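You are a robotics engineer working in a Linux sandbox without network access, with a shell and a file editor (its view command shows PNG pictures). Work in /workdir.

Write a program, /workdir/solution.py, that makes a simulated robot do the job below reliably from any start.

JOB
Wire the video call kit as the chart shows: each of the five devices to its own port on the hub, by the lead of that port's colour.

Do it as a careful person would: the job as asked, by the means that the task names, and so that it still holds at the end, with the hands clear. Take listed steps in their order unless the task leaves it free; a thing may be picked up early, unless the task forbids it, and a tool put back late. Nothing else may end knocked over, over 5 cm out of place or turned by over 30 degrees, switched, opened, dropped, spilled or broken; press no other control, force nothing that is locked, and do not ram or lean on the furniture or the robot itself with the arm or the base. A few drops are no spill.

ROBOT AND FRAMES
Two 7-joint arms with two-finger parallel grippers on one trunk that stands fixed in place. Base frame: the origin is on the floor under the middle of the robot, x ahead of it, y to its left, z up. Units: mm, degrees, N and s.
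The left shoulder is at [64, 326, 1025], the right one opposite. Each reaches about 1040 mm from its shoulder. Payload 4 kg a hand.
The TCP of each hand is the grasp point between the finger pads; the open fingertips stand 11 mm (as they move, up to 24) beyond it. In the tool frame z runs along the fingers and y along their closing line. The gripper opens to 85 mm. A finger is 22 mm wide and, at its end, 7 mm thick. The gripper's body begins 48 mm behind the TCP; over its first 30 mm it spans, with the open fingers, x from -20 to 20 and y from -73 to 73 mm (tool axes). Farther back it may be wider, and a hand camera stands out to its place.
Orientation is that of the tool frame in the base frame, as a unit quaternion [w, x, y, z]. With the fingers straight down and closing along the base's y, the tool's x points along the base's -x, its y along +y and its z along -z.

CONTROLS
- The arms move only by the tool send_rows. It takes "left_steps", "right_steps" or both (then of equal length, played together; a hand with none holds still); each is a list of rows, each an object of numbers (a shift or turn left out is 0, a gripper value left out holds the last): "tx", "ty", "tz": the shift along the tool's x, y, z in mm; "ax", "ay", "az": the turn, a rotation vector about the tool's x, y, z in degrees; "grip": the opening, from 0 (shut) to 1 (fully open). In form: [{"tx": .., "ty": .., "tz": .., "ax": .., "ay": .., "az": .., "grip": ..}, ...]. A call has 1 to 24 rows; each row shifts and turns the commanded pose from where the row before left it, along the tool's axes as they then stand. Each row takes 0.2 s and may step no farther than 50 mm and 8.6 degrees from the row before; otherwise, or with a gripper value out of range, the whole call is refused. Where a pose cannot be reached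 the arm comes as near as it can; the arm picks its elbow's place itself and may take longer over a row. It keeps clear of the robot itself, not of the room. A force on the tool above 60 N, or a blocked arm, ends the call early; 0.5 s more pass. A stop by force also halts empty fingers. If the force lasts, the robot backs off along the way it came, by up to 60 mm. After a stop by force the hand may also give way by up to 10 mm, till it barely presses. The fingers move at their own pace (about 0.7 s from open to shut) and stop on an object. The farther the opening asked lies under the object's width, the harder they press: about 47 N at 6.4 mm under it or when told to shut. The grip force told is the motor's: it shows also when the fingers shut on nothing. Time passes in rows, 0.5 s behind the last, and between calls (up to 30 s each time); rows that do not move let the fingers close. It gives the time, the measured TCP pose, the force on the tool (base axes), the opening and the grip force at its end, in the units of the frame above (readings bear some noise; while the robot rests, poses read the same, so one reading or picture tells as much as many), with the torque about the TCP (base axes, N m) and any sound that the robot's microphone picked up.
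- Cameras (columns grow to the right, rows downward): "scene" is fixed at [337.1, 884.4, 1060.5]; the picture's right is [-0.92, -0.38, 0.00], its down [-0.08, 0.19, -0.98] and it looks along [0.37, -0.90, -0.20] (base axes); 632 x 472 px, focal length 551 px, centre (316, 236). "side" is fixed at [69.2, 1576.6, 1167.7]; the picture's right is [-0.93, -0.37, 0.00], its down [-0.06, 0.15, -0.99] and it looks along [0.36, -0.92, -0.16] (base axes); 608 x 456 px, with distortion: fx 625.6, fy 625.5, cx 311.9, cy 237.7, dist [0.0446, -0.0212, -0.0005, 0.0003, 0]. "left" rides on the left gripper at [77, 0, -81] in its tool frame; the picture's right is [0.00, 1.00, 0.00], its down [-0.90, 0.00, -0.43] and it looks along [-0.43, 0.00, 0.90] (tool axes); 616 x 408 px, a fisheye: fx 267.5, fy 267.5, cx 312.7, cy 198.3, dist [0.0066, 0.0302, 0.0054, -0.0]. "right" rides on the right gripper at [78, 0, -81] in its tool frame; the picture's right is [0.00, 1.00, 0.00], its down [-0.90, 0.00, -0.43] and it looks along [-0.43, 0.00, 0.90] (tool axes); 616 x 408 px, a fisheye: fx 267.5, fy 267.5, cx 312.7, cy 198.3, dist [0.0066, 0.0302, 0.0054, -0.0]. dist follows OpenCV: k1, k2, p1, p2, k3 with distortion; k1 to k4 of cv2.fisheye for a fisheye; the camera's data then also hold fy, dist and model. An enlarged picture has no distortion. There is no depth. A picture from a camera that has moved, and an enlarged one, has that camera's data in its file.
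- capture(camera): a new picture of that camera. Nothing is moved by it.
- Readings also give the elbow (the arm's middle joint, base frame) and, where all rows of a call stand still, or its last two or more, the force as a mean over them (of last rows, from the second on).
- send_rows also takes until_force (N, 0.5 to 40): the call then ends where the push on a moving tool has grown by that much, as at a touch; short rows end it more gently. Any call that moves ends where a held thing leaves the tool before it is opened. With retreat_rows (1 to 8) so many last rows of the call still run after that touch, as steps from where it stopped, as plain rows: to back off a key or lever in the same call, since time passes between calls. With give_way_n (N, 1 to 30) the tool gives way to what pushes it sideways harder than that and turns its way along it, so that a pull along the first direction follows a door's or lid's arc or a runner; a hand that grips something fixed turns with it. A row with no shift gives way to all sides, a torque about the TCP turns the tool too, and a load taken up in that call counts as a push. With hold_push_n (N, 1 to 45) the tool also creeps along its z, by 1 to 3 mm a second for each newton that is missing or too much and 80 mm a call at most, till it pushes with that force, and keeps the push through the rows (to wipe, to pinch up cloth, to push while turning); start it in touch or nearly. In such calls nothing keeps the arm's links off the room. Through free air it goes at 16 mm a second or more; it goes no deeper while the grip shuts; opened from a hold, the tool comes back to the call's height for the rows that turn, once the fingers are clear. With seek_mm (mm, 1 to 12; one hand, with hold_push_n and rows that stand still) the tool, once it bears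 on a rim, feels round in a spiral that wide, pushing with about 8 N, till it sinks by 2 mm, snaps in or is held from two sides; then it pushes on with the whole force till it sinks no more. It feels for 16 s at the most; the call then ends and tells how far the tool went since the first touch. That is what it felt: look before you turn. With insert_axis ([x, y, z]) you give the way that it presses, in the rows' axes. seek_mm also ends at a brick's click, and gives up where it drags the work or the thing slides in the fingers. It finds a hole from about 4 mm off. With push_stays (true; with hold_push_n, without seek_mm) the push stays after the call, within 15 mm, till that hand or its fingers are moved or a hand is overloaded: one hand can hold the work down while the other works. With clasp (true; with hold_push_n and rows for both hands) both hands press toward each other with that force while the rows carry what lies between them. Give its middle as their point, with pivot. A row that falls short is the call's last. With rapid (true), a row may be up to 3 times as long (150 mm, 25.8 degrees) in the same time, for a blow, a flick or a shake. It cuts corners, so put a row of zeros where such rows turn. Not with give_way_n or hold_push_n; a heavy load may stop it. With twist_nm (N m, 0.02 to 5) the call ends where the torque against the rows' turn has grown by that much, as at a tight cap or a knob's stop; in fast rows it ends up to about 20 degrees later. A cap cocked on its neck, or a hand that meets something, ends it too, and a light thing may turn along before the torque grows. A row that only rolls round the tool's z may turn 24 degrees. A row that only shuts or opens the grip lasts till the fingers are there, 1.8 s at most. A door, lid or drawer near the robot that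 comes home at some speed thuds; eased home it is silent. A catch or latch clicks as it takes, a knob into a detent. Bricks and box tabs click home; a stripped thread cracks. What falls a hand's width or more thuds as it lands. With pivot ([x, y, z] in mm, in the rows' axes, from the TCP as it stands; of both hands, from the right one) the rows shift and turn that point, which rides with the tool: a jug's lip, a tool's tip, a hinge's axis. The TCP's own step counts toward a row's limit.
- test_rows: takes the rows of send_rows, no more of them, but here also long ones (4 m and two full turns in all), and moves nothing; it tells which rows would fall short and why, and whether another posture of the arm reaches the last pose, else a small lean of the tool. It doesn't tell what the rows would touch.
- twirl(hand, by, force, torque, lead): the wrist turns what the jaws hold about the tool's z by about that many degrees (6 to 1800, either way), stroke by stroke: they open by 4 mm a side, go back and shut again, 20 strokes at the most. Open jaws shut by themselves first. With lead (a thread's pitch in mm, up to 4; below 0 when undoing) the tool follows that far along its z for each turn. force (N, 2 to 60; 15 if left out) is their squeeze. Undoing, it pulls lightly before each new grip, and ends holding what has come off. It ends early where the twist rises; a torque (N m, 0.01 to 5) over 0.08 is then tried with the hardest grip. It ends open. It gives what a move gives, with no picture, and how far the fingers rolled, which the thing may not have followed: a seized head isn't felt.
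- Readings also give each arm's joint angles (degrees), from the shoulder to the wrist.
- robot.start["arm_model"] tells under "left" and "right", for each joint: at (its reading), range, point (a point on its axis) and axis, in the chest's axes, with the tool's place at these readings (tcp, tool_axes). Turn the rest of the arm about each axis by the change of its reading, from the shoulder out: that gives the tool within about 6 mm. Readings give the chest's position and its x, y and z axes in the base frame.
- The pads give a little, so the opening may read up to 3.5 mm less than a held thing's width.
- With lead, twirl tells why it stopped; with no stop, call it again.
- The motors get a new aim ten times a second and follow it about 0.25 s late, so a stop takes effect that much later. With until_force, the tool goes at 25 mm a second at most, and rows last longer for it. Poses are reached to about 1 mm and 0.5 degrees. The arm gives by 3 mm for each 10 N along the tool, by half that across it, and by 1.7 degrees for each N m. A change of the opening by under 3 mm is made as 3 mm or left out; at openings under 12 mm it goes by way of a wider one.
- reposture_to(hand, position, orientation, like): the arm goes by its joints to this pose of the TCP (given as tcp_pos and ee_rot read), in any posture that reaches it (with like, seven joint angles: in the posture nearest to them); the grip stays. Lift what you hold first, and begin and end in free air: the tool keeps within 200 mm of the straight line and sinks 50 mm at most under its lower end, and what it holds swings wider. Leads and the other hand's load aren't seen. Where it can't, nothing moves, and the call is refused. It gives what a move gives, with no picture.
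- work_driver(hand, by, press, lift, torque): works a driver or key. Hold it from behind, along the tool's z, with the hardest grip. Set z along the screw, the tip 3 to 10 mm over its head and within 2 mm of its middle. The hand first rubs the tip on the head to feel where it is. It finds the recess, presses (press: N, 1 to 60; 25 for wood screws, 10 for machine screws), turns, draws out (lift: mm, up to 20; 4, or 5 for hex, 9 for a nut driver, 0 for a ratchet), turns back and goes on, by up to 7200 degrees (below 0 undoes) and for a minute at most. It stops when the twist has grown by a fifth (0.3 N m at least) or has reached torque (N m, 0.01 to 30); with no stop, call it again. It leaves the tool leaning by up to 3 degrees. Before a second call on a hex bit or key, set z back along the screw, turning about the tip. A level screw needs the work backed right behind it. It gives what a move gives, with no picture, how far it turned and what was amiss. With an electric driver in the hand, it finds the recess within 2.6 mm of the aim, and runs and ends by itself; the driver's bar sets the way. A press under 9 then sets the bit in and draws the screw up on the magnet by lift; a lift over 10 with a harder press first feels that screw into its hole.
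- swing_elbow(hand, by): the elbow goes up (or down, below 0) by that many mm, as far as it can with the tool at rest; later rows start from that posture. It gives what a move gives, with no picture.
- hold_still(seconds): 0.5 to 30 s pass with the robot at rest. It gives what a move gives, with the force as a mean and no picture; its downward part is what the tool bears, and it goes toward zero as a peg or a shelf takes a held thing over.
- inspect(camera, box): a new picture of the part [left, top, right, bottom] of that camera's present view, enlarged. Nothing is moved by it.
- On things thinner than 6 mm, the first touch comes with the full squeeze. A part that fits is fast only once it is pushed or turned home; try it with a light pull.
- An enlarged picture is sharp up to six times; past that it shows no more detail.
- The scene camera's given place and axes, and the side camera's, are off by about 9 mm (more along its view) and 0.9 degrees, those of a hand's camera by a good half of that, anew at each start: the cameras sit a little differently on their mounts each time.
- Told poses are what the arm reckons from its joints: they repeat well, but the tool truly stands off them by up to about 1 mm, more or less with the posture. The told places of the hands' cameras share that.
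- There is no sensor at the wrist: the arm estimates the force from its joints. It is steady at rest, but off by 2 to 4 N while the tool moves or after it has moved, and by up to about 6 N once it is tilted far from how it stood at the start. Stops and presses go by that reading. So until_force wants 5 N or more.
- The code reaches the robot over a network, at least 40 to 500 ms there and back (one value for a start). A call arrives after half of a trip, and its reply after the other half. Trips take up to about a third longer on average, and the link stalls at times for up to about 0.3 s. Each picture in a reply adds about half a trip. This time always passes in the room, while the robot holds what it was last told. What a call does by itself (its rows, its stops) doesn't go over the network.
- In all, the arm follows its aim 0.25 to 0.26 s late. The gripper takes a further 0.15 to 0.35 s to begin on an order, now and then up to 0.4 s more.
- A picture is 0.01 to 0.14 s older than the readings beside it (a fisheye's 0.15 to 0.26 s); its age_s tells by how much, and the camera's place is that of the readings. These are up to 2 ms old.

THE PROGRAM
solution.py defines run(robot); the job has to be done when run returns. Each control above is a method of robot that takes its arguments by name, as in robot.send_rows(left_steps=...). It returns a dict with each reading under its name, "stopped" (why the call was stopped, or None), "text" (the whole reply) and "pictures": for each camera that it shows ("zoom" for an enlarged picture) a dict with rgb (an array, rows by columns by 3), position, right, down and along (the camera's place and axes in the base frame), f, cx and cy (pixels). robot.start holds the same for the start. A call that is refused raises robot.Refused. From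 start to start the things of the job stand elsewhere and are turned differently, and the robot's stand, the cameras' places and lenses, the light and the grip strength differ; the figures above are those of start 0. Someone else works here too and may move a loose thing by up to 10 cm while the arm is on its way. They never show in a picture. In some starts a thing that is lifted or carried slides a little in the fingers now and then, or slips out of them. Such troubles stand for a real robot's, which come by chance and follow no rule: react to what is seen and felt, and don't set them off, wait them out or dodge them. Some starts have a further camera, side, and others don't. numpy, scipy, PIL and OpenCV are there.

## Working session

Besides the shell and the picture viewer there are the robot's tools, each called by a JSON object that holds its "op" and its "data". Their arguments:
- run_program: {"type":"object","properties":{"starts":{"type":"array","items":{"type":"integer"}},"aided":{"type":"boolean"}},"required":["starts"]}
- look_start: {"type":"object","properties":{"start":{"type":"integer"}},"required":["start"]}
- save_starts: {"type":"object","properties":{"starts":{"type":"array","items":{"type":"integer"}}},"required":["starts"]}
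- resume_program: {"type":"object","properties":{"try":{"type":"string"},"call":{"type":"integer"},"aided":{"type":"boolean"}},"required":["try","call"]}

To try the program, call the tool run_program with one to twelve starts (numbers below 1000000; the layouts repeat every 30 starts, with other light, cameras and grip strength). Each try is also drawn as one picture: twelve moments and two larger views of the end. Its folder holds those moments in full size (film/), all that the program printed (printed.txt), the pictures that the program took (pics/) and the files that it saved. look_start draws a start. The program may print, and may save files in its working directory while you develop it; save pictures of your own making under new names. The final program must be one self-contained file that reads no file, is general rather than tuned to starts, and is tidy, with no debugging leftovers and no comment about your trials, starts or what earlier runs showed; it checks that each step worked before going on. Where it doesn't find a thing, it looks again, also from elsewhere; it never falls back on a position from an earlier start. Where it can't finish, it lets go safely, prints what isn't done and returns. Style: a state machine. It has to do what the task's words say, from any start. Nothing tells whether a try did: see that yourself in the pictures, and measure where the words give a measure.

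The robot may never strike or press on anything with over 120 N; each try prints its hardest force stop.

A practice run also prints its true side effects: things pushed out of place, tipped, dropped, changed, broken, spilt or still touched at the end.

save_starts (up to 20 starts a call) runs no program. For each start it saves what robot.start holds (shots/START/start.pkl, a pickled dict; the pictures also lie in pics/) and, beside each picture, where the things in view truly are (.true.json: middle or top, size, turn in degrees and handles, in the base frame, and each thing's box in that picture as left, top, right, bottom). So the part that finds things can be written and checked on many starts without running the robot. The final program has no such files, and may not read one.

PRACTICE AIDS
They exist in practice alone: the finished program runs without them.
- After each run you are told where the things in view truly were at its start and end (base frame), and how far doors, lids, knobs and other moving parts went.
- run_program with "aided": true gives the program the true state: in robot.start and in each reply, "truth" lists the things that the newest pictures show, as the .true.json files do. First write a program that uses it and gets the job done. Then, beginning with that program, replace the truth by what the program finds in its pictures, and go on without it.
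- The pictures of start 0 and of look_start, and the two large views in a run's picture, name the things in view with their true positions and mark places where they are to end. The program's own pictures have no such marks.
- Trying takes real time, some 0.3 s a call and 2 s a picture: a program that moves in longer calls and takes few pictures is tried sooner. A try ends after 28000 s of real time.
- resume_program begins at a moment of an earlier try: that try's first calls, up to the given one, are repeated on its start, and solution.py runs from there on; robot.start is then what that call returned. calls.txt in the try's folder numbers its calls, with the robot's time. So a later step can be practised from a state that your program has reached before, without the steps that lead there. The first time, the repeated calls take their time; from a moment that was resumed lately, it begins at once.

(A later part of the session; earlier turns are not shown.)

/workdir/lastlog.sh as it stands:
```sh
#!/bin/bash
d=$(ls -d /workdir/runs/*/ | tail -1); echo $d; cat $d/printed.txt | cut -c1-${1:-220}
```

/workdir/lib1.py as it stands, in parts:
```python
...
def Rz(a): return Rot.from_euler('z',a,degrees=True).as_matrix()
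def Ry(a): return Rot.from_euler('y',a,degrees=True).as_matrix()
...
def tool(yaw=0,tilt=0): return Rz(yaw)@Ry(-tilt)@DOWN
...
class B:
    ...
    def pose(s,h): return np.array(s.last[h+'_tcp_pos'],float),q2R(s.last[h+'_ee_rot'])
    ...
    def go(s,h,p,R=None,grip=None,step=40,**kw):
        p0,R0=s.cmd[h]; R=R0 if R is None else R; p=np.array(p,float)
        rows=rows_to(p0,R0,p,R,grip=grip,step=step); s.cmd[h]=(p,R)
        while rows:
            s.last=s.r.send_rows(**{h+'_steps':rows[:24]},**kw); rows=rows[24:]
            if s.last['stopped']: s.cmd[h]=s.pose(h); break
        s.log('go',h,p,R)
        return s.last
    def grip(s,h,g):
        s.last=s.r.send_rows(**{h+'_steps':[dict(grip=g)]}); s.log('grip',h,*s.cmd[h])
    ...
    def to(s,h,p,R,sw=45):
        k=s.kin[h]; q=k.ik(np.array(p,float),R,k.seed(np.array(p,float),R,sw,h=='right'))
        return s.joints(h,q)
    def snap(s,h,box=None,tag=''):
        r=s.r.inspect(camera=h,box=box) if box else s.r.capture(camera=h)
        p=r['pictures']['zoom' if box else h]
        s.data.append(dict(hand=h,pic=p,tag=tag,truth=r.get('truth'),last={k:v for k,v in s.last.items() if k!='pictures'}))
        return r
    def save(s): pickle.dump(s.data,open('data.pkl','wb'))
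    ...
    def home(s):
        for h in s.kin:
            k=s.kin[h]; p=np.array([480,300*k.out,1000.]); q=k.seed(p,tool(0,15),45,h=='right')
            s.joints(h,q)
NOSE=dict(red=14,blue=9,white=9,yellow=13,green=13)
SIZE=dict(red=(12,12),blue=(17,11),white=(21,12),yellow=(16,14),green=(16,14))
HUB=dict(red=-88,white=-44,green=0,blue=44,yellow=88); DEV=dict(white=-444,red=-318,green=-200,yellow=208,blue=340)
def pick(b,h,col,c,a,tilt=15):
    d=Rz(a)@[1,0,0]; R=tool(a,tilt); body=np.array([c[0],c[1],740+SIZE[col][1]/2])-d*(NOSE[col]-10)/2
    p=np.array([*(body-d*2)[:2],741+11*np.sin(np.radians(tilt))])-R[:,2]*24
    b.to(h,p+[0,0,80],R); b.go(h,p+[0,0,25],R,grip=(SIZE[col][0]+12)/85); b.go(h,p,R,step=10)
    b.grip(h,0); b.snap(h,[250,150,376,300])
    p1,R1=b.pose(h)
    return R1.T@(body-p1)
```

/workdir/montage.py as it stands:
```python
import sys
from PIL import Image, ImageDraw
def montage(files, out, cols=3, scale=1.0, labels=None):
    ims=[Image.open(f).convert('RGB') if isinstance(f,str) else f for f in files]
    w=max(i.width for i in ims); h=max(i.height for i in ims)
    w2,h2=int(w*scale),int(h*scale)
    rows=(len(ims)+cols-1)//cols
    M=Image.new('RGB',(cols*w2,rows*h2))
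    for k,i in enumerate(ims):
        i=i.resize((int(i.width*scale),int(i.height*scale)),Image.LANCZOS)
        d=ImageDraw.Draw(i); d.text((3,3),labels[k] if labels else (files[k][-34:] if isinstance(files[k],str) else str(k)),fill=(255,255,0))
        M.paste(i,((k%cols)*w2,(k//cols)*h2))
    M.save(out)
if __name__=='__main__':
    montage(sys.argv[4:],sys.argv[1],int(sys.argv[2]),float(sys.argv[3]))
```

View /workdir/tmp/m1.png

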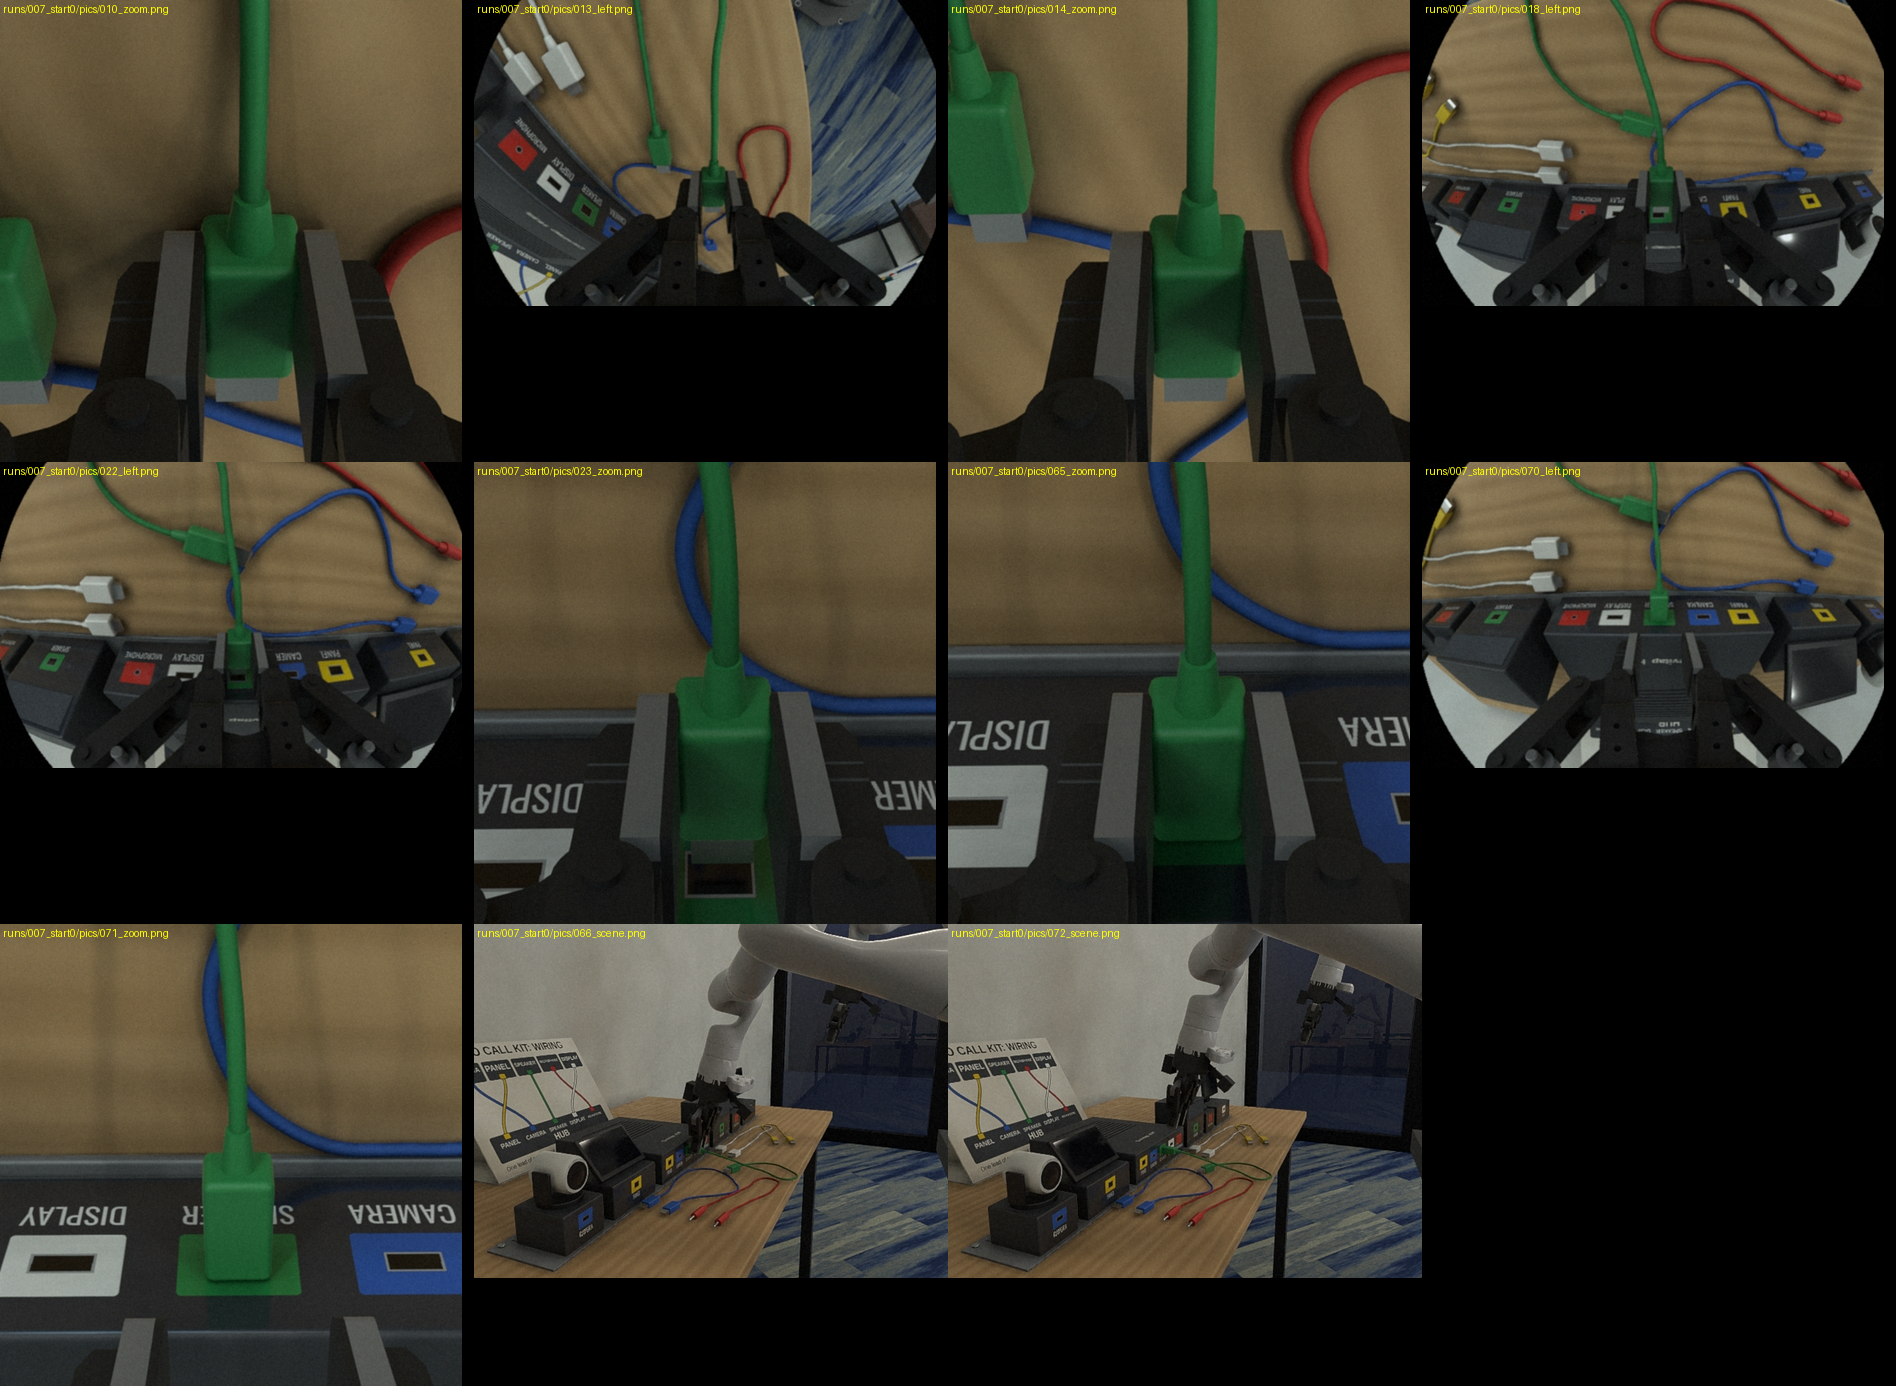

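```bash
cd /workdir; cat lib1.py > solution.py; cat >> solution.py <<'E'
import sys,os
HUBY={0:109.3}
def run(robot):
    b=B(robot); b.home(); hub=109.3
    def truth(col):
        out={}
        for c in ('scene','left','right'):
            for t in robot.capture(camera=c)['truth']:
                if t['name']==col+' plug': out[tuple(t['centre'])]=t
        for t in out.values(): print('   ',col,t['centre'],t.get('yaw'),t.get('tilt'),t['foot_top_z'],t['size'])
        return [t for t in out.values() if not(t['centre'][2]>775 and t['centre'][0]>680)]
    def insert(h,col,off,y,via=None):
        R=tool(0,15); port=np.array([704.5,y,781.8])
        at=lambda gap,dz=0: port+[-gap-NOSE[col]-15,0,dz]-R@off
        p,R0=b.cmd[h]
        b.go(h,p+[-10,0,50],R0,step=15)
        b.go(h,at(70,40),R,step=20); b.go(h,at(8),R,step=10); b.go(h,at(2),R,step=3)
        b.go(h,at(-NOSE[col]-12),R,step=2,until_force=30); b.snap(h,[250,150,376,300])
        b.grip(h,(SIZE[col][0]+8)/85); b.go(h,b.cmd[h][0]-R[:,2]*70)
        b.to(h,[500,330*b.kin[h].out,1000],tool(0,15))
    for col,h1,y1,h2,y2 in (('blue','left',DEV['blue'],'left',HUB['blue']),('red','left',HUB['red'],'right',DEV['red']),('yellow','right',HUB['yellow'],'left',DEV['yellow']),('green','left',0,'right',DEV['green']),('white','right',DEV['white'],'right',HUB['white'])):
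        for h,y in ((h1,y1),(h2,y2)):
            T=truth(col); t=min(T,key=lambda t:t['centre'][0])
            try:
                off=pick(b,h,col,t['centre'],t['yaw']+90)
                insert(h,col,off,hub+y)
            except Exception as e: print('EXC',e)
        truth(col)
    b.save()
E
```

```text
(no output)
```

{"op": "run_program", "data": {"starts": [0], "aided": true}}

```text
start 0: the program ran to its end; ended at 305 s after 190 calls; force stops 0; side effects: none; picture: runs/008_start0/film.png
truly, at the start (base frame, mm): blue lead middle [642.0, 183.0, 742.0]; blue plug middle [645.0, 305.0, 745.0], turned -7.0 degrees; blue plug middle [689.0, 299.0, 745.0], turned -8.0 degrees; yellow lead middle [606.0, -246.0, 744.0]; yellow plug middle [540.0, -161.0, 747.0], turned 28.0 degrees; yellow plug middle [577.0, -143.0, 747.0], turned 24.0 degrees; green lead middle [547.0, -9.0, 743.0]; green plug middle [568.0, 108.0, 747.0], turned -21.0 degrees; green plug middle [609.0, 93.0, 747.0], turned -21.0 degrees; red lead middle [543.0, 193.0, 743.0]; red plug middle [551.0, 314.0, 746.0], turned -6.0 degrees; red plug middle [595.0, 309.0, 746.0], turned -6.0 degrees; white lead middle [652.0, -173.0, 743.0]; white plug middle [641.0, -6.0, 746.0], turned -6.0 degrees; white plug middle [682.0, -24.0, 746.0], turned 0.0 degrees
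truly, at the end (base frame, mm): blue lead middle [585.0, 288.0, 757.0]; blue plug middle [689.0, 449.0, 782.0], turned -88.0 degrees; blue plug middle [689.0, 155.0, 782.0], turned -94.0 degrees; yellow lead middle [650.0, 348.0, 743.0]; yellow plug middle [647.0, 235.0, 747.0], turned 157.0 degrees; yellow plug middle [674.0, 304.0, 752.0], turned -95.0 degrees; green lead middle [564.0, 65.0, 751.0]; green plug middle [691.0, 109.0, 782.0], turned -90.0 degrees; green plug middle [618.0, 93.0, 747.0], turned -12.0 degrees; red lead middle [634.0, -52.0, 777.0]; red plug middle [692.0, 21.0, 782.0], turned -89.0 degrees; red plug middle [690.0, -209.0, 782.0], turned -89.0 degrees; white lead middle [545.0, 106.0, 751.0]; white plug middle [681.0, 40.0, 746.0], turned -141.0 degrees; white plug middle [660.0, 14.0, 751.0], turned -98.0 degrees
23   55  -64   85 -123  -54  -56]  
rep [ -55.   36.  -86.  104. -132.  -65.  -44.] right [ 500. -330. 1000.] err [ 0.4 -0.3  0.2] 0.06 F [-0.5, -0.2, -0.9] M [0.01, -0.2, 0.02] w 29.6 t 280.4 J [ -54   34  -84  104 -134  -64  -42]  
    white [682.0, 41.0, 746.0] -143.0 90 [740.0, 752.0] [21.0, 12.0, 49.0]
    white [674.0, -119.0, 746.0] -131.0 90 [740.0, 752.0] [21.0, 12.0, 49.0]
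rep [   5.   62.  -52.   64. -118.  -75.  -98.] right [ 668.2 -113.9  847. ] err [ 0.   0.2 -0.4] 0.12 F [-0.1, 0.6, 0.0] M [-0.1, -0.16, 0.08] w 29.6 t 284.3 J [   6   61  -50   64 -120  -74  -97]  
go right [ 668.2 -113.9  792. ] err [-1.1  0.5 -0. ] 0.31 F [-3.7, 0.7, 1.0] M [-0.05, -0.55, 0.2] w 32.8 t 285.3 J [   6   64  -48   67 -117  -69 -101]  
go right [ 668.2 -113.9  767. ] err [-1.2  0.8  2.4] 0.74 F [-6.3, 0.0, 3.8] M [0.05, -0.7, 0.19] w 32.8 t 286.5 J [   6   66  -48   68 -115  -67 -103]  
grip right [ 668.2 -113.9  767. ] err [-1.1  0.7  0.5] 0.44 F [-5.7, 1.9, 0.3] M [-0.18, -0.77, 0.33] w 21.2 t 287.9 J [   6   67  -48   68 -115  -67 -103]  
go right [ 658.2 -113.9  817. ] err [-0.4 -0.2  0.3] 0.06 F [-1.5, 0.0, -0.5] M [0.07, -0.41, 0.09] w 21.6 t 289.6 J [   5   62  -49   68 -118  -71 -101]  
go right [601.1  65.3 843.3] err [  9.8 -20.5  -6. ] 2.5 F [3.5, -25.7, -4.4] M [-0.61, -0.4, 0.17] w 22.0 t 292.2 J [  18   64  -56   65 -114  -71  -74]  
go right [663.1  65.3 803.3] err [ -1.7 -15.3  -0.8] 2.55 F [-12.9, -22.3, 4.8] M [-0.73, -0.2, -0.12] w 22.0 t 294.4 J [  20   71  -54   51 -114  -73  -64]  
go right [669.1  65.3 803.3] err [ -5.4 -15.9  -1.5] 3.11 F [-16.6, -21.0, 3.8] M [-0.61, -0.15, -0.23] w 22.0 t 295.4 J [  20   72  -54   49 -114  -74  -63]  
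go right [692.1  65.3 803.3] err [-20.5 -16.7  -2.2] 5.36 F [-26.4, -14.6, 3.9] M [-0.55, 0.15, -0.32] w 22.0 t 298.4 J [  22   74  -55   42 -115  -78  -58]  
grip right [692.1  65.3 803.3] err [-4.3  3.  -0.8] 0.69 F [-8.8, -2.4, 0.3] M [-0.05, -0.24, -0.1] w 29.1 t 299.9 J [  22   74  -55   42 -114  -73  -58]  
go right [673.9  65.3 870.9] err [-0.1 -0.1  0.8] 0.13 F [-0.2, 0.1, -2.1] M [0.0, -0.25, 0.07] w 28.8 t 300.9 J [  21   68  -57   44 -116  -77  -58]  
rep [ -55.   36.  -86.  104. -132.  -65.  -44.] right [ 500. -330. 1000.] err [-0.2 -0.   0.1] 0.26 F [-0.4, -0.3, -0.8] M [0.08, -0.16, -0.03] w 28.8 t 305.0 J [ -55   34  -85  104 -134  -64  -42]  
    white [681.0, 40.0, 746.0] -141.0 90 [740.0, 752.0] [21.0, 12.0, 49.0]
    white [660.0, 14.0, 751.0] -98.0 67 [737.0, 766.0] [21.0, 12.0, 49.0]
```

```bash
cd /workdir; ./lastlog.sh 130 | grep -v '^rep' | head -75; d=runs/008_start0; python3 montage.py tmp/m1.png 4 0.75 $(ls $d/pics/*scene.png )
```

```text
/workdir/runs/008_start0/
    blue [645.0, 305.0, 745.0] -7.0 90 [740.0, 751.0] [17.0, 11.0, 49.0]
    blue [689.0, 299.0, 745.0] -8.0 90 [740.0, 751.0] [17.0, 11.0, 49.0]
go left [644.1 297.3 792. ] err [-0.1 -0.4 -0.1] 0.25 F [-3.7, 0.9, 0.9] M [-0.25, -0.54, -0.07] w 28.8 t 26.2 J [-11  63 -49  73 
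go left [644.1 297.3 767. ] err [-0.4 -0.7 -0.4] 0.25 F [-0.8, -0.5, 0.1] M [0.06, -0.08, 0.26] w 28.8 t 27.4 J [-11  65 -47  74  
grip left [644.1 297.3 767. ] err [-0.4 -0.6 -0.3] 0.25 F [-0.9, -0.4, 0.4] M [0.04, -0.08, 0.25] w 16.8 t 28.8 J [-11  65 -47  74
go left [634.1 297.3 817. ] err [-0.4 -0.   0.7] 0.25 F [-2.1, 0.4, -1.2] M [-0.06, -0.39, 0.04] w 16.8 t 30.3 J [-12  60 -49  75 
go left [601.6 449.7 843. ] err [-0.1 -0.7  0.7] 0.13 F [-0.8, 0.4, 0.3] M [-0.06, -0.03, -0.04] w 17.2 t 33.1 J [-52  60 -71  96 
go left [663.6 449.7 803. ] err [-0.2 -0.6  0.1] 0.07 F [-2.6, 0.7, 0.3] M [-0.23, -0.32, 0.16] w 17.2 t 35.5 J [-44  67 -67  84  
go left [669.6 449.7 803. ] err [-0.1 -0.6  0.3] 0.07 F [-0.7, 1.2, 2.1] M [-0.29, 0.06, 0.02] w 17.2 t 36.5 J [-44  67 -67  83  7
go left [692.6 449.7 803. ] err [-10.5  -0.3   0.5] 1.68 F [-24.8, -0.7, 8.6] M [-0.01, 0.5, -0.05] w 16.8 t 39.5 J [-42  68 -67  
grip left [692.6 449.7 803. ] err [-10.5  -0.3   0.5] 1.69 F [-0.4, -0.6, 1.5] M [-0.04, 0.04, 0.01] w 24.8 t 41.6 J [-42  68 -67 
go left [674.4 449.7 870.6] err [ 0.5 -0.8  0.3] 0.26 F [-1.8, 2.7, -1.1] M [-0.36, -0.29, -0.13] w 24.8 t 42.6 J [-43  62 -70  79
    blue [690.0, 450.0, 781.0] -90.0 92 [775.0, 788.0] [17.0, 11.0, 49.0]
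    blue [676.0, 310.0, 746.0] -75.0 88 [740.0, 753.0] [17.0, 11.0, 49.0]
go left [668.6 308.  792. ] err [-0.2 -0.2 -0.4] 0.18 F [-2.4, 0.8, -0.2] M [-0.18, -0.34, 0.08] w 28.8 t 48.2 J [-22  59 -51  86 
go left [668.6 308.  767. ] err [-0.4 -0.4 -0.6] 0.17 F [1.0, -0.6, -0.4] M [0.1, 0.13, 0.24] w 28.8 t 49.4 J [-21  61 -49  87  68
grip left [668.6 308.  767. ] err [-0.6 -0.2  0.6] 0.17 F [0.7, -0.9, 0.2] M [0.1, 0.18, 0.22] w 16.8 t 50.8 J [-21  61 -49  87  6
go left [658.6 308.  817. ] err [-0.1 -0.2  0.5] 0.17 F [0.4, -0.4, 1.0] M [0.07, 0.1, -0.03] w 16.8 t 52.4 J [-24  56 -53  87  65
go left [601.7 153.2 843.9] err [-0.5 -0.3  0.7] 0.24 F [-1.5, -0.6, 0.9] M [0.18, -0.02, 0.07] w 16.8 t 54.8 J [-10  53 -57  92  
go left [663.7 153.2 803.9] err [-0.2 -0.1 -0.3] 0.35 F [-1.1, -0.4, -0.3] M [0.01, -0.03, 0.07] w 16.8 t 57.0 J [ -8  61 -54  81 
go left [669.7 153.2 803.9] err [-0.8 -0.1  0. ] 0.35 F [-1.9, -1.7, 0.6] M [0.25, -0.23, 0.26] w 16.8 t 58.0 J [ -8  61 -54  80  
go left [692.7 153.2 803.9] err [-11.5  -0.    1.1] 1.27 F [-29.2, 5.2, 9.3] M [0.18, -0.19, 0.09] w 16.8 t 61.0 J [ -7  63 -54  7
grip left [692.7 153.2 803.9] err [-11.6  -0.    1. ] 1.27 F [-3.0, -1.2, 0.3] M [0.11, -0.39, 0.06] w 25.6 t 63.1 J [ -7  63 -54 
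go left [674.6 153.2 871.5] err [0.  0.1 0.8] 0.24 F [-0.2, 1.2, 0.1] M [-0.21, 0.01, 0.01] w 25.6 t 64.1 J [ -8  56 -56  75  60  
    blue [690.0, 450.0, 782.0] -90.0 91 [775.0, 788.0] [17.0, 11.0, 49.0]
    blue [689.0, 154.0, 783.0] -90.0 87 [776.0, 790.0] [17.0, 11.0, 49.0]
    red [551.0, 314.0, 746.0] -6.0 90 [740.0, 752.0] [12.0, 12.0, 54.0]
    red [594.0, 310.0, 746.0] -7.0 90 [740.0, 752.0] [12.0, 12.0, 54.0]
go left [549.9 303.8 792. ] err [ 0.2 -0.3 -0. ] 0.13 F [-3.7, -1.0, 1.7] M [-0.03, -0.45, 0.11] w 25.6 t 74.4 J [-17  57 -53  95 
go left [549.9 303.8 767. ] err [-0.1  0.3 -0.3] 0.24 F [-0.7, 0.4, 1.6] M [-0.06, -0.09, 0.2] w 25.6 t 75.6 J [-17  59 -52  95  6
grip left [549.9 303.8 767. ] err [-0.2  0.3  0.6] 0.13 F [-0.1, 1.2, 2.3] M [-0.03, -0.01, 0.15] w 12.0 t 77.0 J [-17  59 -52  95
go left [539.9 303.8 817. ] err [-0.   0.8  0.1] 0.24 F [-0.6, -1.4, 0.6] M [0.08, -0.16, -0.03] w 12.0 t 78.5 J [-19  54 -54  96 
go left [597.5  21.6 843.4] err [-0.2 -0.3 -0.3] 0.13 F [-2.1, 0.3, 0.6] M [-0.01, -0.2, -0.05] w 12.0 t 82.3 J [  4  64 -68  79  
go left [659.5  21.6 803.4] err [-0.1 -0.5 -0.5] 0.13 F [-2.2, -1.5, 0.2] M [0.17, -0.2, 0.27] w 12.0 t 84.5 J [  6  70 -64  68  7
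go left [665.5  21.6 803.4] err [-0.4 -0.1 -0.2] 0.13 F [-1.1, -1.2, 0.6] M [0.2, -0.01, 0.07] w 12.0 t 85.5 J [  6  71 -65  66  7
go left [693.5  21.6 803.4] err [-9.9 -0.3 -0.8] 1.16 F [-20.6, 6.8, 5.3] M [-0.16, 0.16, 0.22] w 12.0 t 88.9 J [  7  72 -65  60  
grip left [693.5  21.6 803.4] err [-9.9 -0.3 -0.7] 1.16 F [-1.5, 1.5, 1.9] M [-0.25, -0.1, 0.08] w 20.4 t 91.1 J [  7  72 -65  60 
go left [675.4  21.6 871. ] err [-1.   0.   1.2] 0.17 F [-1.4, 0.5, -1.1] M [-0.18, -0.21, -0.01] w 20.4 t 92.1 J [  7  66 -66  60
    red [692.0, 22.0, 782.0] -90.0 90 [776.0, 788.0] [12.0, 12.0, 54.0]
    red [554.0, 169.0, 746.0] -13.0 90 [740.0, 752.0] [12.0, 12.0, 54.0]
go right [551.7 159.1 792. ] err [-0.2 -0.1  0.3] 0.18 F [0.0, 0.8, -0.8] M [-0.02, -0.07, 0.03] w 23.6 t 101.7 J [  21   68  -51 
go right [551.7 159.1 767. ] err [-0.6 -0.5 -0.2] 0.18 F [0.1, -0.1, -0.8] M [0.21, 0.0, 0.03] w 23.6 t 103.0 J [  21   69  -50   
grip right [551.7 159.1 767. ] err [-0.6 -0.3  0.3] 0.18 F [-0.1, 0.1, 0.0] M [0.2, 0.0, 0.02] w 11.6 t 104.4 J [  21   69  -50   
go right [541.7 159.1 817. ] err [0.4 0.  0.4] 0.12 F [0.4, 1.1, -0.5] M [-0.01, 0.08, 0.03] w 11.6 t 106.1 J [  21   65  -52   63
go right [ 597.  -208.2  843.1] err [ 0.   0.2 -0.2] 0.24 F [-1.0, 0.4, -0.4] M [-0.01, -0.41, -0.06] w 11.6 t 110.5 J [  -3   40 
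go right [ 659.  -208.2  803.1] err [ 0.8 -0.1 -0. ] 0.29 F [-1.3, 0.0, -0.1] M [0.15, -0.34, 0.05] w 11.6 t 112.8 J [  -2   50  -
go right [ 665.  -208.2  803.1] err [-0.2  0.2 -0. ] 0.29 F [-0.9, 0.1, -0.1] M [0.1, -0.32, 0.04] w 11.6 t 113.8 J [  -3   50  -2
go right [ 693.  -208.2  803.1] err [-12.7   0.7  -0.8] 1.47 F [-24.6, -1.3, 5.5] M [-0.21, 0.08, 0.02] w 11.6 t 117.2 J [  -2   5
grip right [ 693.  -208.2  803.1] err [-12.6   0.7  -0.8] 1.69 F [-2.0, 0.4, -0.6] M [-0.14, -0.38, 0.08] w 20.4 t 119.2 J [  -2  
go right [ 674.8 -208.2  870.7] err [-0.4 -0.2  0.2] 0.26 F [0.0, 1.1, -2.1] M [-0.01, -0.22, 0.01] w 20.4 t 120.2 J [  -4   46  -
    red [692.0, 22.0, 782.0] -90.0 90 [776.0, 788.0] [12.0, 12.0, 54.0]
    red [690.0, -208.0, 781.0] -90.0 92 [774.0, 789.0] [12.0, 12.0, 54.0]
    yellow [540.0, -161.0, 747.0] 28.0 90 [740.0, 754.0] [16.0, 14.0, 53.0]
    yellow [577.0, -143.0, 747.0] 24.0 90 [740.0, 754.0] [16.0, 14.0, 53.0]
go right [ 544.6 -169.6  792. ] err [ 0.   0.1 -0. ] 0.15 F [0.4, -0.1, 0.2] M [0.05, 0.13, 0.05] w 27.6 t 132.5 J [ -19   61  -55
go right [ 544.6 -169.6  767. ] err [-0.4  0.4 -0.5] 0.08 F [0.0, 0.3, -0.9] M [-0.08, 0.11, 0.06] w 27.6 t 133.7 J [ -18   63  -5
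grip right [ 544.6 -169.6  767. ] err [-0.5 -0.1  0.4] 0.08 F [-0.2, -0.3, -0.6] M [-0.05, 0.08, 0.03] w 15.9 t 135.1 J [ -18   63
go right [ 534.6 -169.6  817. ] err [ 0.4 -0.   0.9] 0.08 F [-0.8, 0.7, 0.1] M [-0.04, -0.14, -0.03] w 15.9 t 136.7 J [ -20   58  
go right [598.4 197.8 842.2] err [-0.1  0.1  0.3] 0.06 F [-0.7, -0.2, -1.0] M [0.02, -0.27, 0.03] w 15.9 t 141.2 J [  45   68  -16
go right [660.4 197.8 802.2] err [-13.   -0.2   7.8] 0.31 F [-0.8, 0.6, -2.4] M [-0.04, -0.37, 0.0] w 15.9 t 143.4 J [  46   82  -
go right [666.4 197.8 802.2] err [-14.6  -2.5   7.2] 0.7 F [-1.7, 0.8, -1.2] M [-0.08, -0.46, 0.04] w 15.9 t 144.6 J [  46   83  -
go right [693.4 197.8 802.2] err [-41.6  -2.4   7.4] 0.7 F [-1.7, 0.8, -1.2] M [-0.09, -0.47, 0.01] w 15.9 t 145.4 J [  46   83  -
grip right [693.4 197.8 802.2] err [-41.7  -2.4   7.3] 0.7 F [-1.6, 0.9, -1.1] M [-0.09, -0.47, 0.03] w 23.6 t 146.7 J [  46   83 
go right [675.3 197.8 869.8] err [-41.3  -3.1   7.9] 0.7 F [-1.2, -0.4, -1.4] M [0.13, -0.29, 0.16] w 23.6 t 147.7 J [  46   75  -
    yellow [657.0, 179.0, 753.0] -66.0 68 [736.0, 769.0] [16.0, 14.0, 53.0]
    yellow [562.0, -103.0, 753.0] -141.0 83 [741.0, 766.0] [16.0, 14.0, 53.0]
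go left [555.9 -95.5 792. ] err [-0.6  0.4 -0.1] 0.09 F [-1.2, -0.5, -0.2] M [-0.01, -0.07, 0.13] w 28.4 t 158.3 J [ 15  62 -50  7
go left [555.9 -95.5 767. ] err [ 0.9  0.5 -0.1] 0.13 F [-1.3, 1.7, 1.6] M [-0.23, 0.1, 0.05] w 28.4 t 160.3 J [ 16  64 -49  76  5
grip left [555.9 -95.5 767. ] err [0.7 0.4 0.1] 0.13 F [-1.6, 1.8, 1.8] M [-0.31, 0.08, 0.05] w 20.8 t 162.2 J [ 16  64 -49  76  5
go left [545.9 -95.5 817. ] err [-0.4  0.3  0.4] 0.13 F [-1.9, -1.3, -1.4] M [0.19, -0.22, -0.05] w 20.8 t 163.8 J [ 15  60 -51  7
go left [598.4 318.  841.9] err [-0.3 -0.   0.2] 0.26 F [-1.4, 0.9, 0.7] M [-0.12, -0.17, 0.02] w 20.4 t 168.6 J [-25  43 -42 100 
go left [660.4 318.  801.9] err [ 0.2 -0.1  0. ] 0.18 F [-1.4, 1.0, 0.0] M [-0.19, -0.23, 0.04] w 20.4 t 170.8 J [-21  52 -39  89 
go left [666.4 318.  801.9] err [-3.3  0.7 -0.1] 0.32 F [-9.2, 1.2, 1.2] M [-0.23, -0.31, 0.01] w 20.4 t 171.8 J [-21  53 -39  88 
go left [693.4 318.  801.9] err [-27.8   2.4  -4.1] 2.17 F [-4.2, 0.5, 1.2] M [-0.14, -0.05, 0.07] w 15.9 t 174.7 J [-20  54 -40  
```

View /workdir/tmp/m1.png

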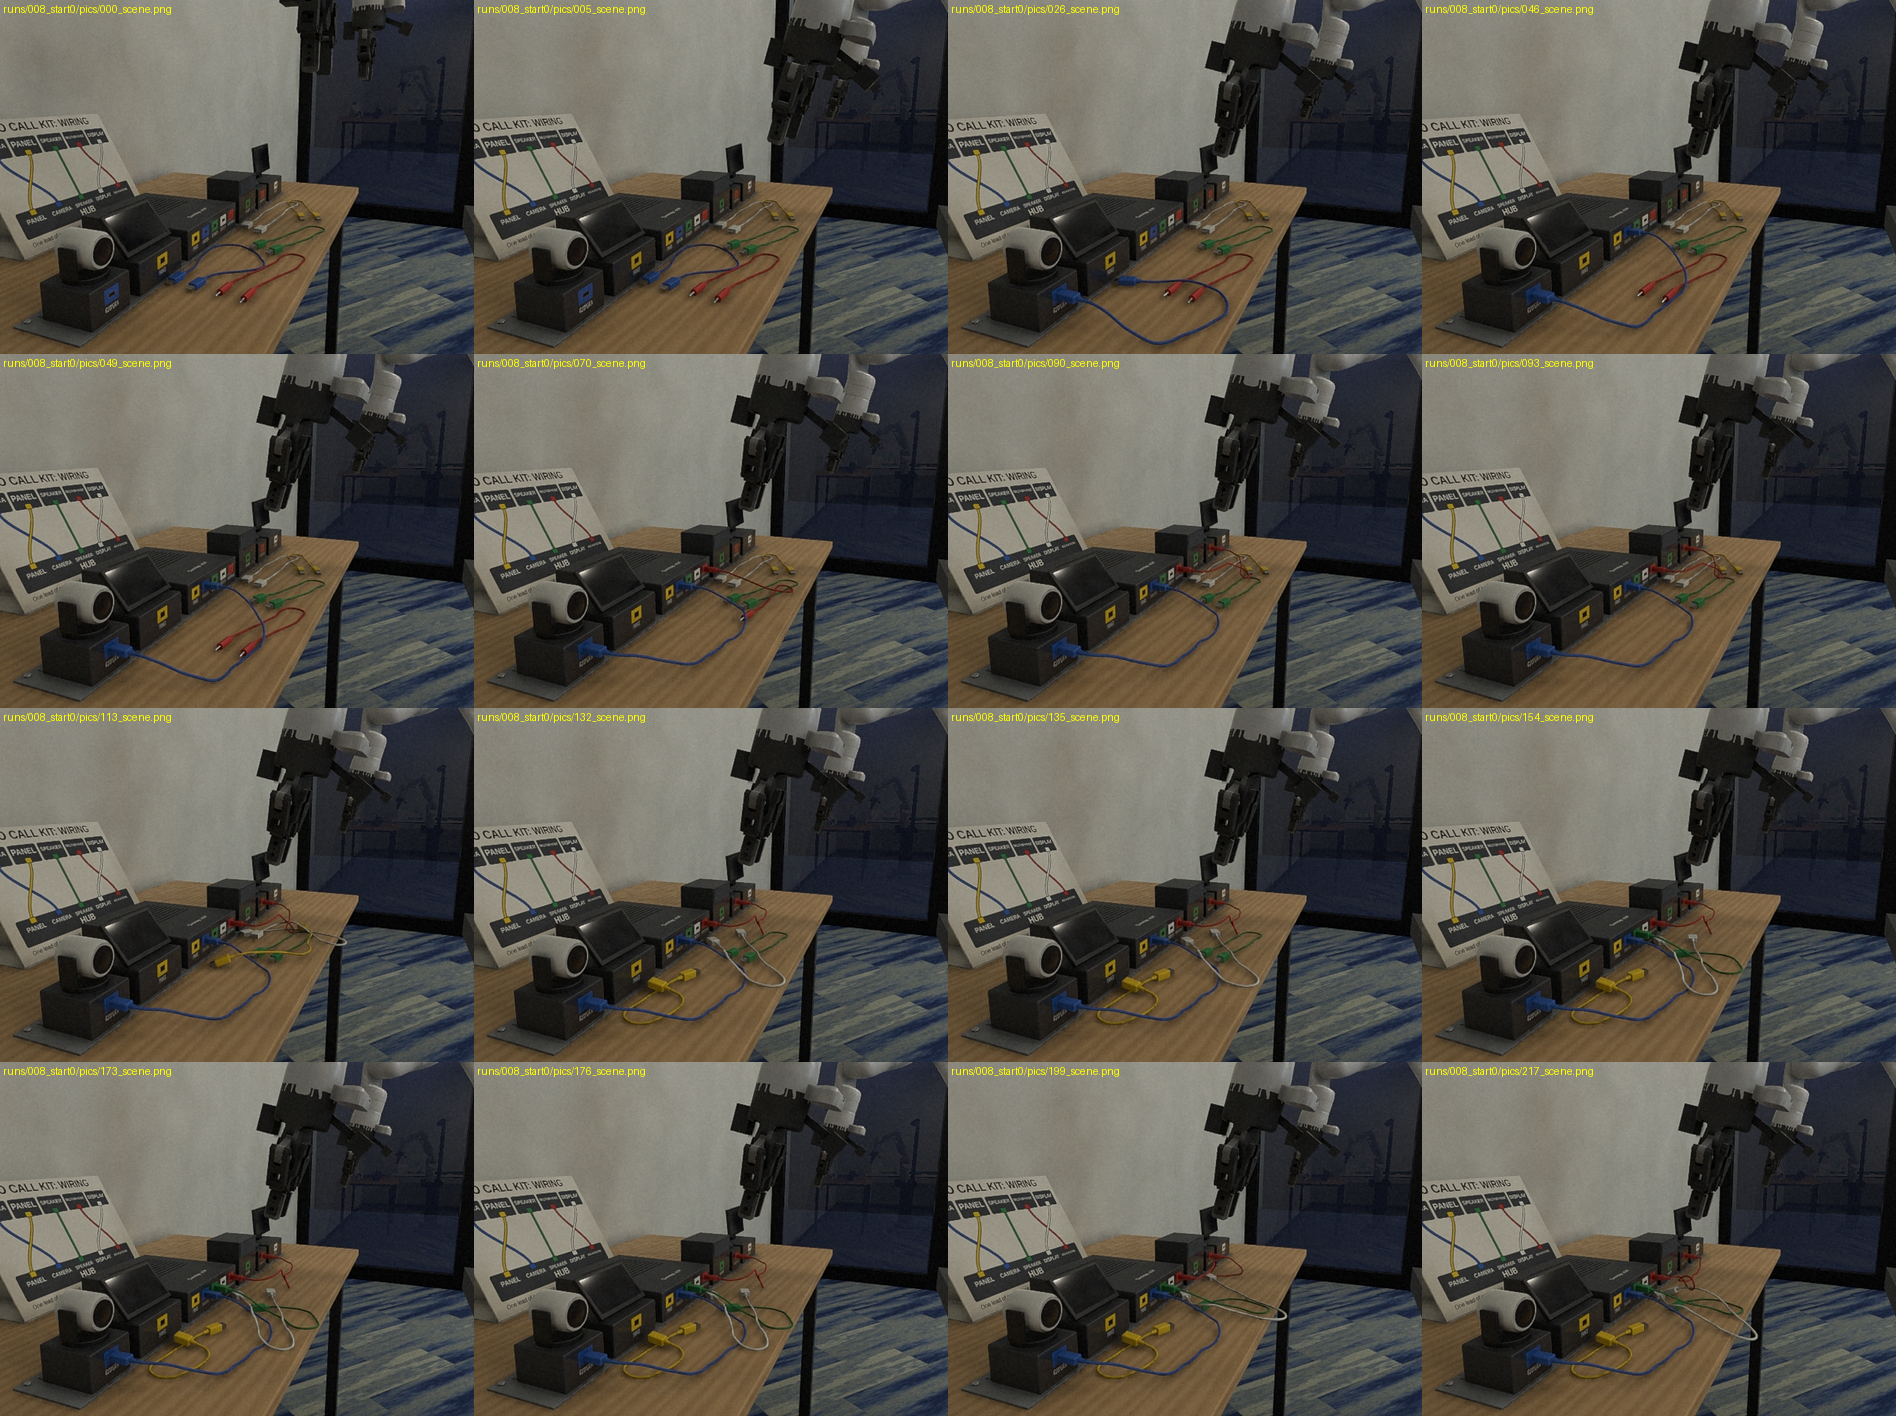

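```bash
cd /workdir; cat lib1.py > solution.py; cat >> solution.py <<'E'
import builtins
LOG=open('log.txt','w')
def print(*a): builtins.print(*a,file=LOG,flush=True)
def run(robot):
    b=B(robot); b.home(); hub=109.3
    def tr(col):
        return [(t['centre'],t['yaw'],t['tilt']) for t in robot.capture(camera='left')['truth'] if t['name']==col+' plug' and t['centre'][2]>765]
    for col,c,a in (('green',[568,108],69),('red',[551,314],84),('blue',[645,305],83)):
        h='left'
        off=pick(b,h,col,c,a); p,R0=b.cmd[h]
        b.go(h,p+[0,0,50],R0,step=15)
        port=np.array([704.5,hub+HUB[col],781.8])
        R=tool(0,15)
        b.go(h,port+[-100,0,40]-R@off,R,step=20)
        for dy,dz,pit,yaw in ((0,0,0,0),(1,0,0,0),(-1,0,0,0),(0,1,0,0),(0,-1,0,0),(2,0,0,0),(-2,0,0,0),(0,2,0,0),(0,-2,0,0),(3,0,0,0),(0,3,0,0),(0,-3,0,0),(0,0,5,0),(0,0,-5,0),(0,0,0,5),(0,0,10,0)):
            R=tool(yaw,15+pit); ax=Rz(yaw)@Ry(-pit)@[1,0,0]
            at=lambda gap: port+[-gap,dy,dz]-ax*(NOSE[col]+15)-R@off
            b.go(h,at(10),R,step=10); b.go(h,at(2),R,step=3); t0=tr(col)
            b.go(h,at(-NOSE[col]-6),R,step=2,until_force=12)
            print('RES',col,dy,dz,pit,yaw,b.pose(h)[0]-at(0),b.last['left_ft_force'],t0,tr(col),b.last['stopped'] is not None)
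            b.go(h,at(10),R,step=4)
        R=tool(0,15); at=lambda gap: port+[-gap-NOSE[col]-15,0,0]-R@off
        b.go(h,at(10),R,step=10); b.go(h,at(2),R,step=3)
        for g in (0,4,8,12,16,20):
            b.go(h,at(-NOSE[col]-g),R,step=2); b.last=robot.hold_still(seconds=0.5)
            print('PUSH',col,g,b.pose(h)[0]-at(0),b.last['left_ft_force'],tr(col),[l for l in b.last['text'].split('\n') if not l.startswith(('left','right','chest','time'))])
        b.grip(h,(SIZE[col][0]+8)/85); b.go(h,b.cmd[h][0]-R[:,2]*70); print('PUSH end',tr(col))
    h='right'
    b.to('left',[500,330,1000],tool(0,15))
    for col,c,a in (('white',[641,-6],84),):
        off=pick(b,h,col,c,a); p,R0=b.cmd[h]
        for z in (80,160,240,320,400,480):
            b.go(h,p+[-40,0,z],R0,step=20); b.snap('side',[200,20,520,340]); 
E
```

```text
(no output)
```

{"op": "run_program", "data": {"starts": [0], "aided": true}}

```text
start 0: the program ran to its end; ended at 428 s after 398 calls; force stops 0; side effects: call white lead a is still touched; picture: runs/009_start0/film.png
truly, at the start (base frame, mm): blue lead middle [642.0, 183.0, 742.0]; blue plug middle [645.0, 305.0, 745.0], turned -7.0 degrees; blue plug middle [689.0, 299.0, 745.0], turned -8.0 degrees; yellow lead middle [606.0, -246.0, 744.0]; yellow plug middle [540.0, -161.0, 747.0], turned 28.0 degrees; yellow plug middle [577.0, -143.0, 747.0], turned 24.0 degrees; green lead middle [547.0, -9.0, 743.0]; green plug middle [568.0, 108.0, 747.0], turned -21.0 degrees; green plug middle [609.0, 93.0, 747.0], turned -21.0 degrees; red lead middle [543.0, 193.0, 743.0]; red plug middle [551.0, 314.0, 746.0], turned -6.0 degrees; red plug middle [595.0, 309.0, 746.0], turned -6.0 degrees; white lead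 middle [652.0, -173.0, 743.0]; white plug middle [641.0, -6.0, 746.0], turned -6.0 degrees; white plug middle [682.0, -24.0, 746.0], turned 0.0 degrees
truly, at the end (base frame, mm): blue lead middle [640.0, 163.0, 751.0]; blue plug middle [690.0, 154.0, 782.0], turned -90.0 degrees; blue plug middle [689.0, 300.0, 745.0], turned -8.0 degrees; yellow lead middle [645.0, -185.0, 755.0]; yellow plug middle [541.0, -157.0, 747.0], turned 52.0 degrees; yellow plug middle [588.0, -88.0, 753.0], turned 52.0 degrees; green lead middle [556.0, 74.0, 753.0]; green plug middle [691.0, 110.0, 782.0], turned -90.0 degrees; green plug middle [612.0, 93.0, 747.0], turned -25.0 degrees; red lead middle [549.0, 82.0, 746.0]; red plug middle [674.0, 35.0, 747.0], turned -103.0 degrees; red plug middle [560.0, 222.0, 746.0], turned 5.0 degrees; white lead middle [608.0, -104.0, 925.0]; white plug middle [601.0, -6.0, 1156.0], turned -6.0 degrees; white plug middle [686.0, -13.0, 746.0], turned -19.0 degrees
```

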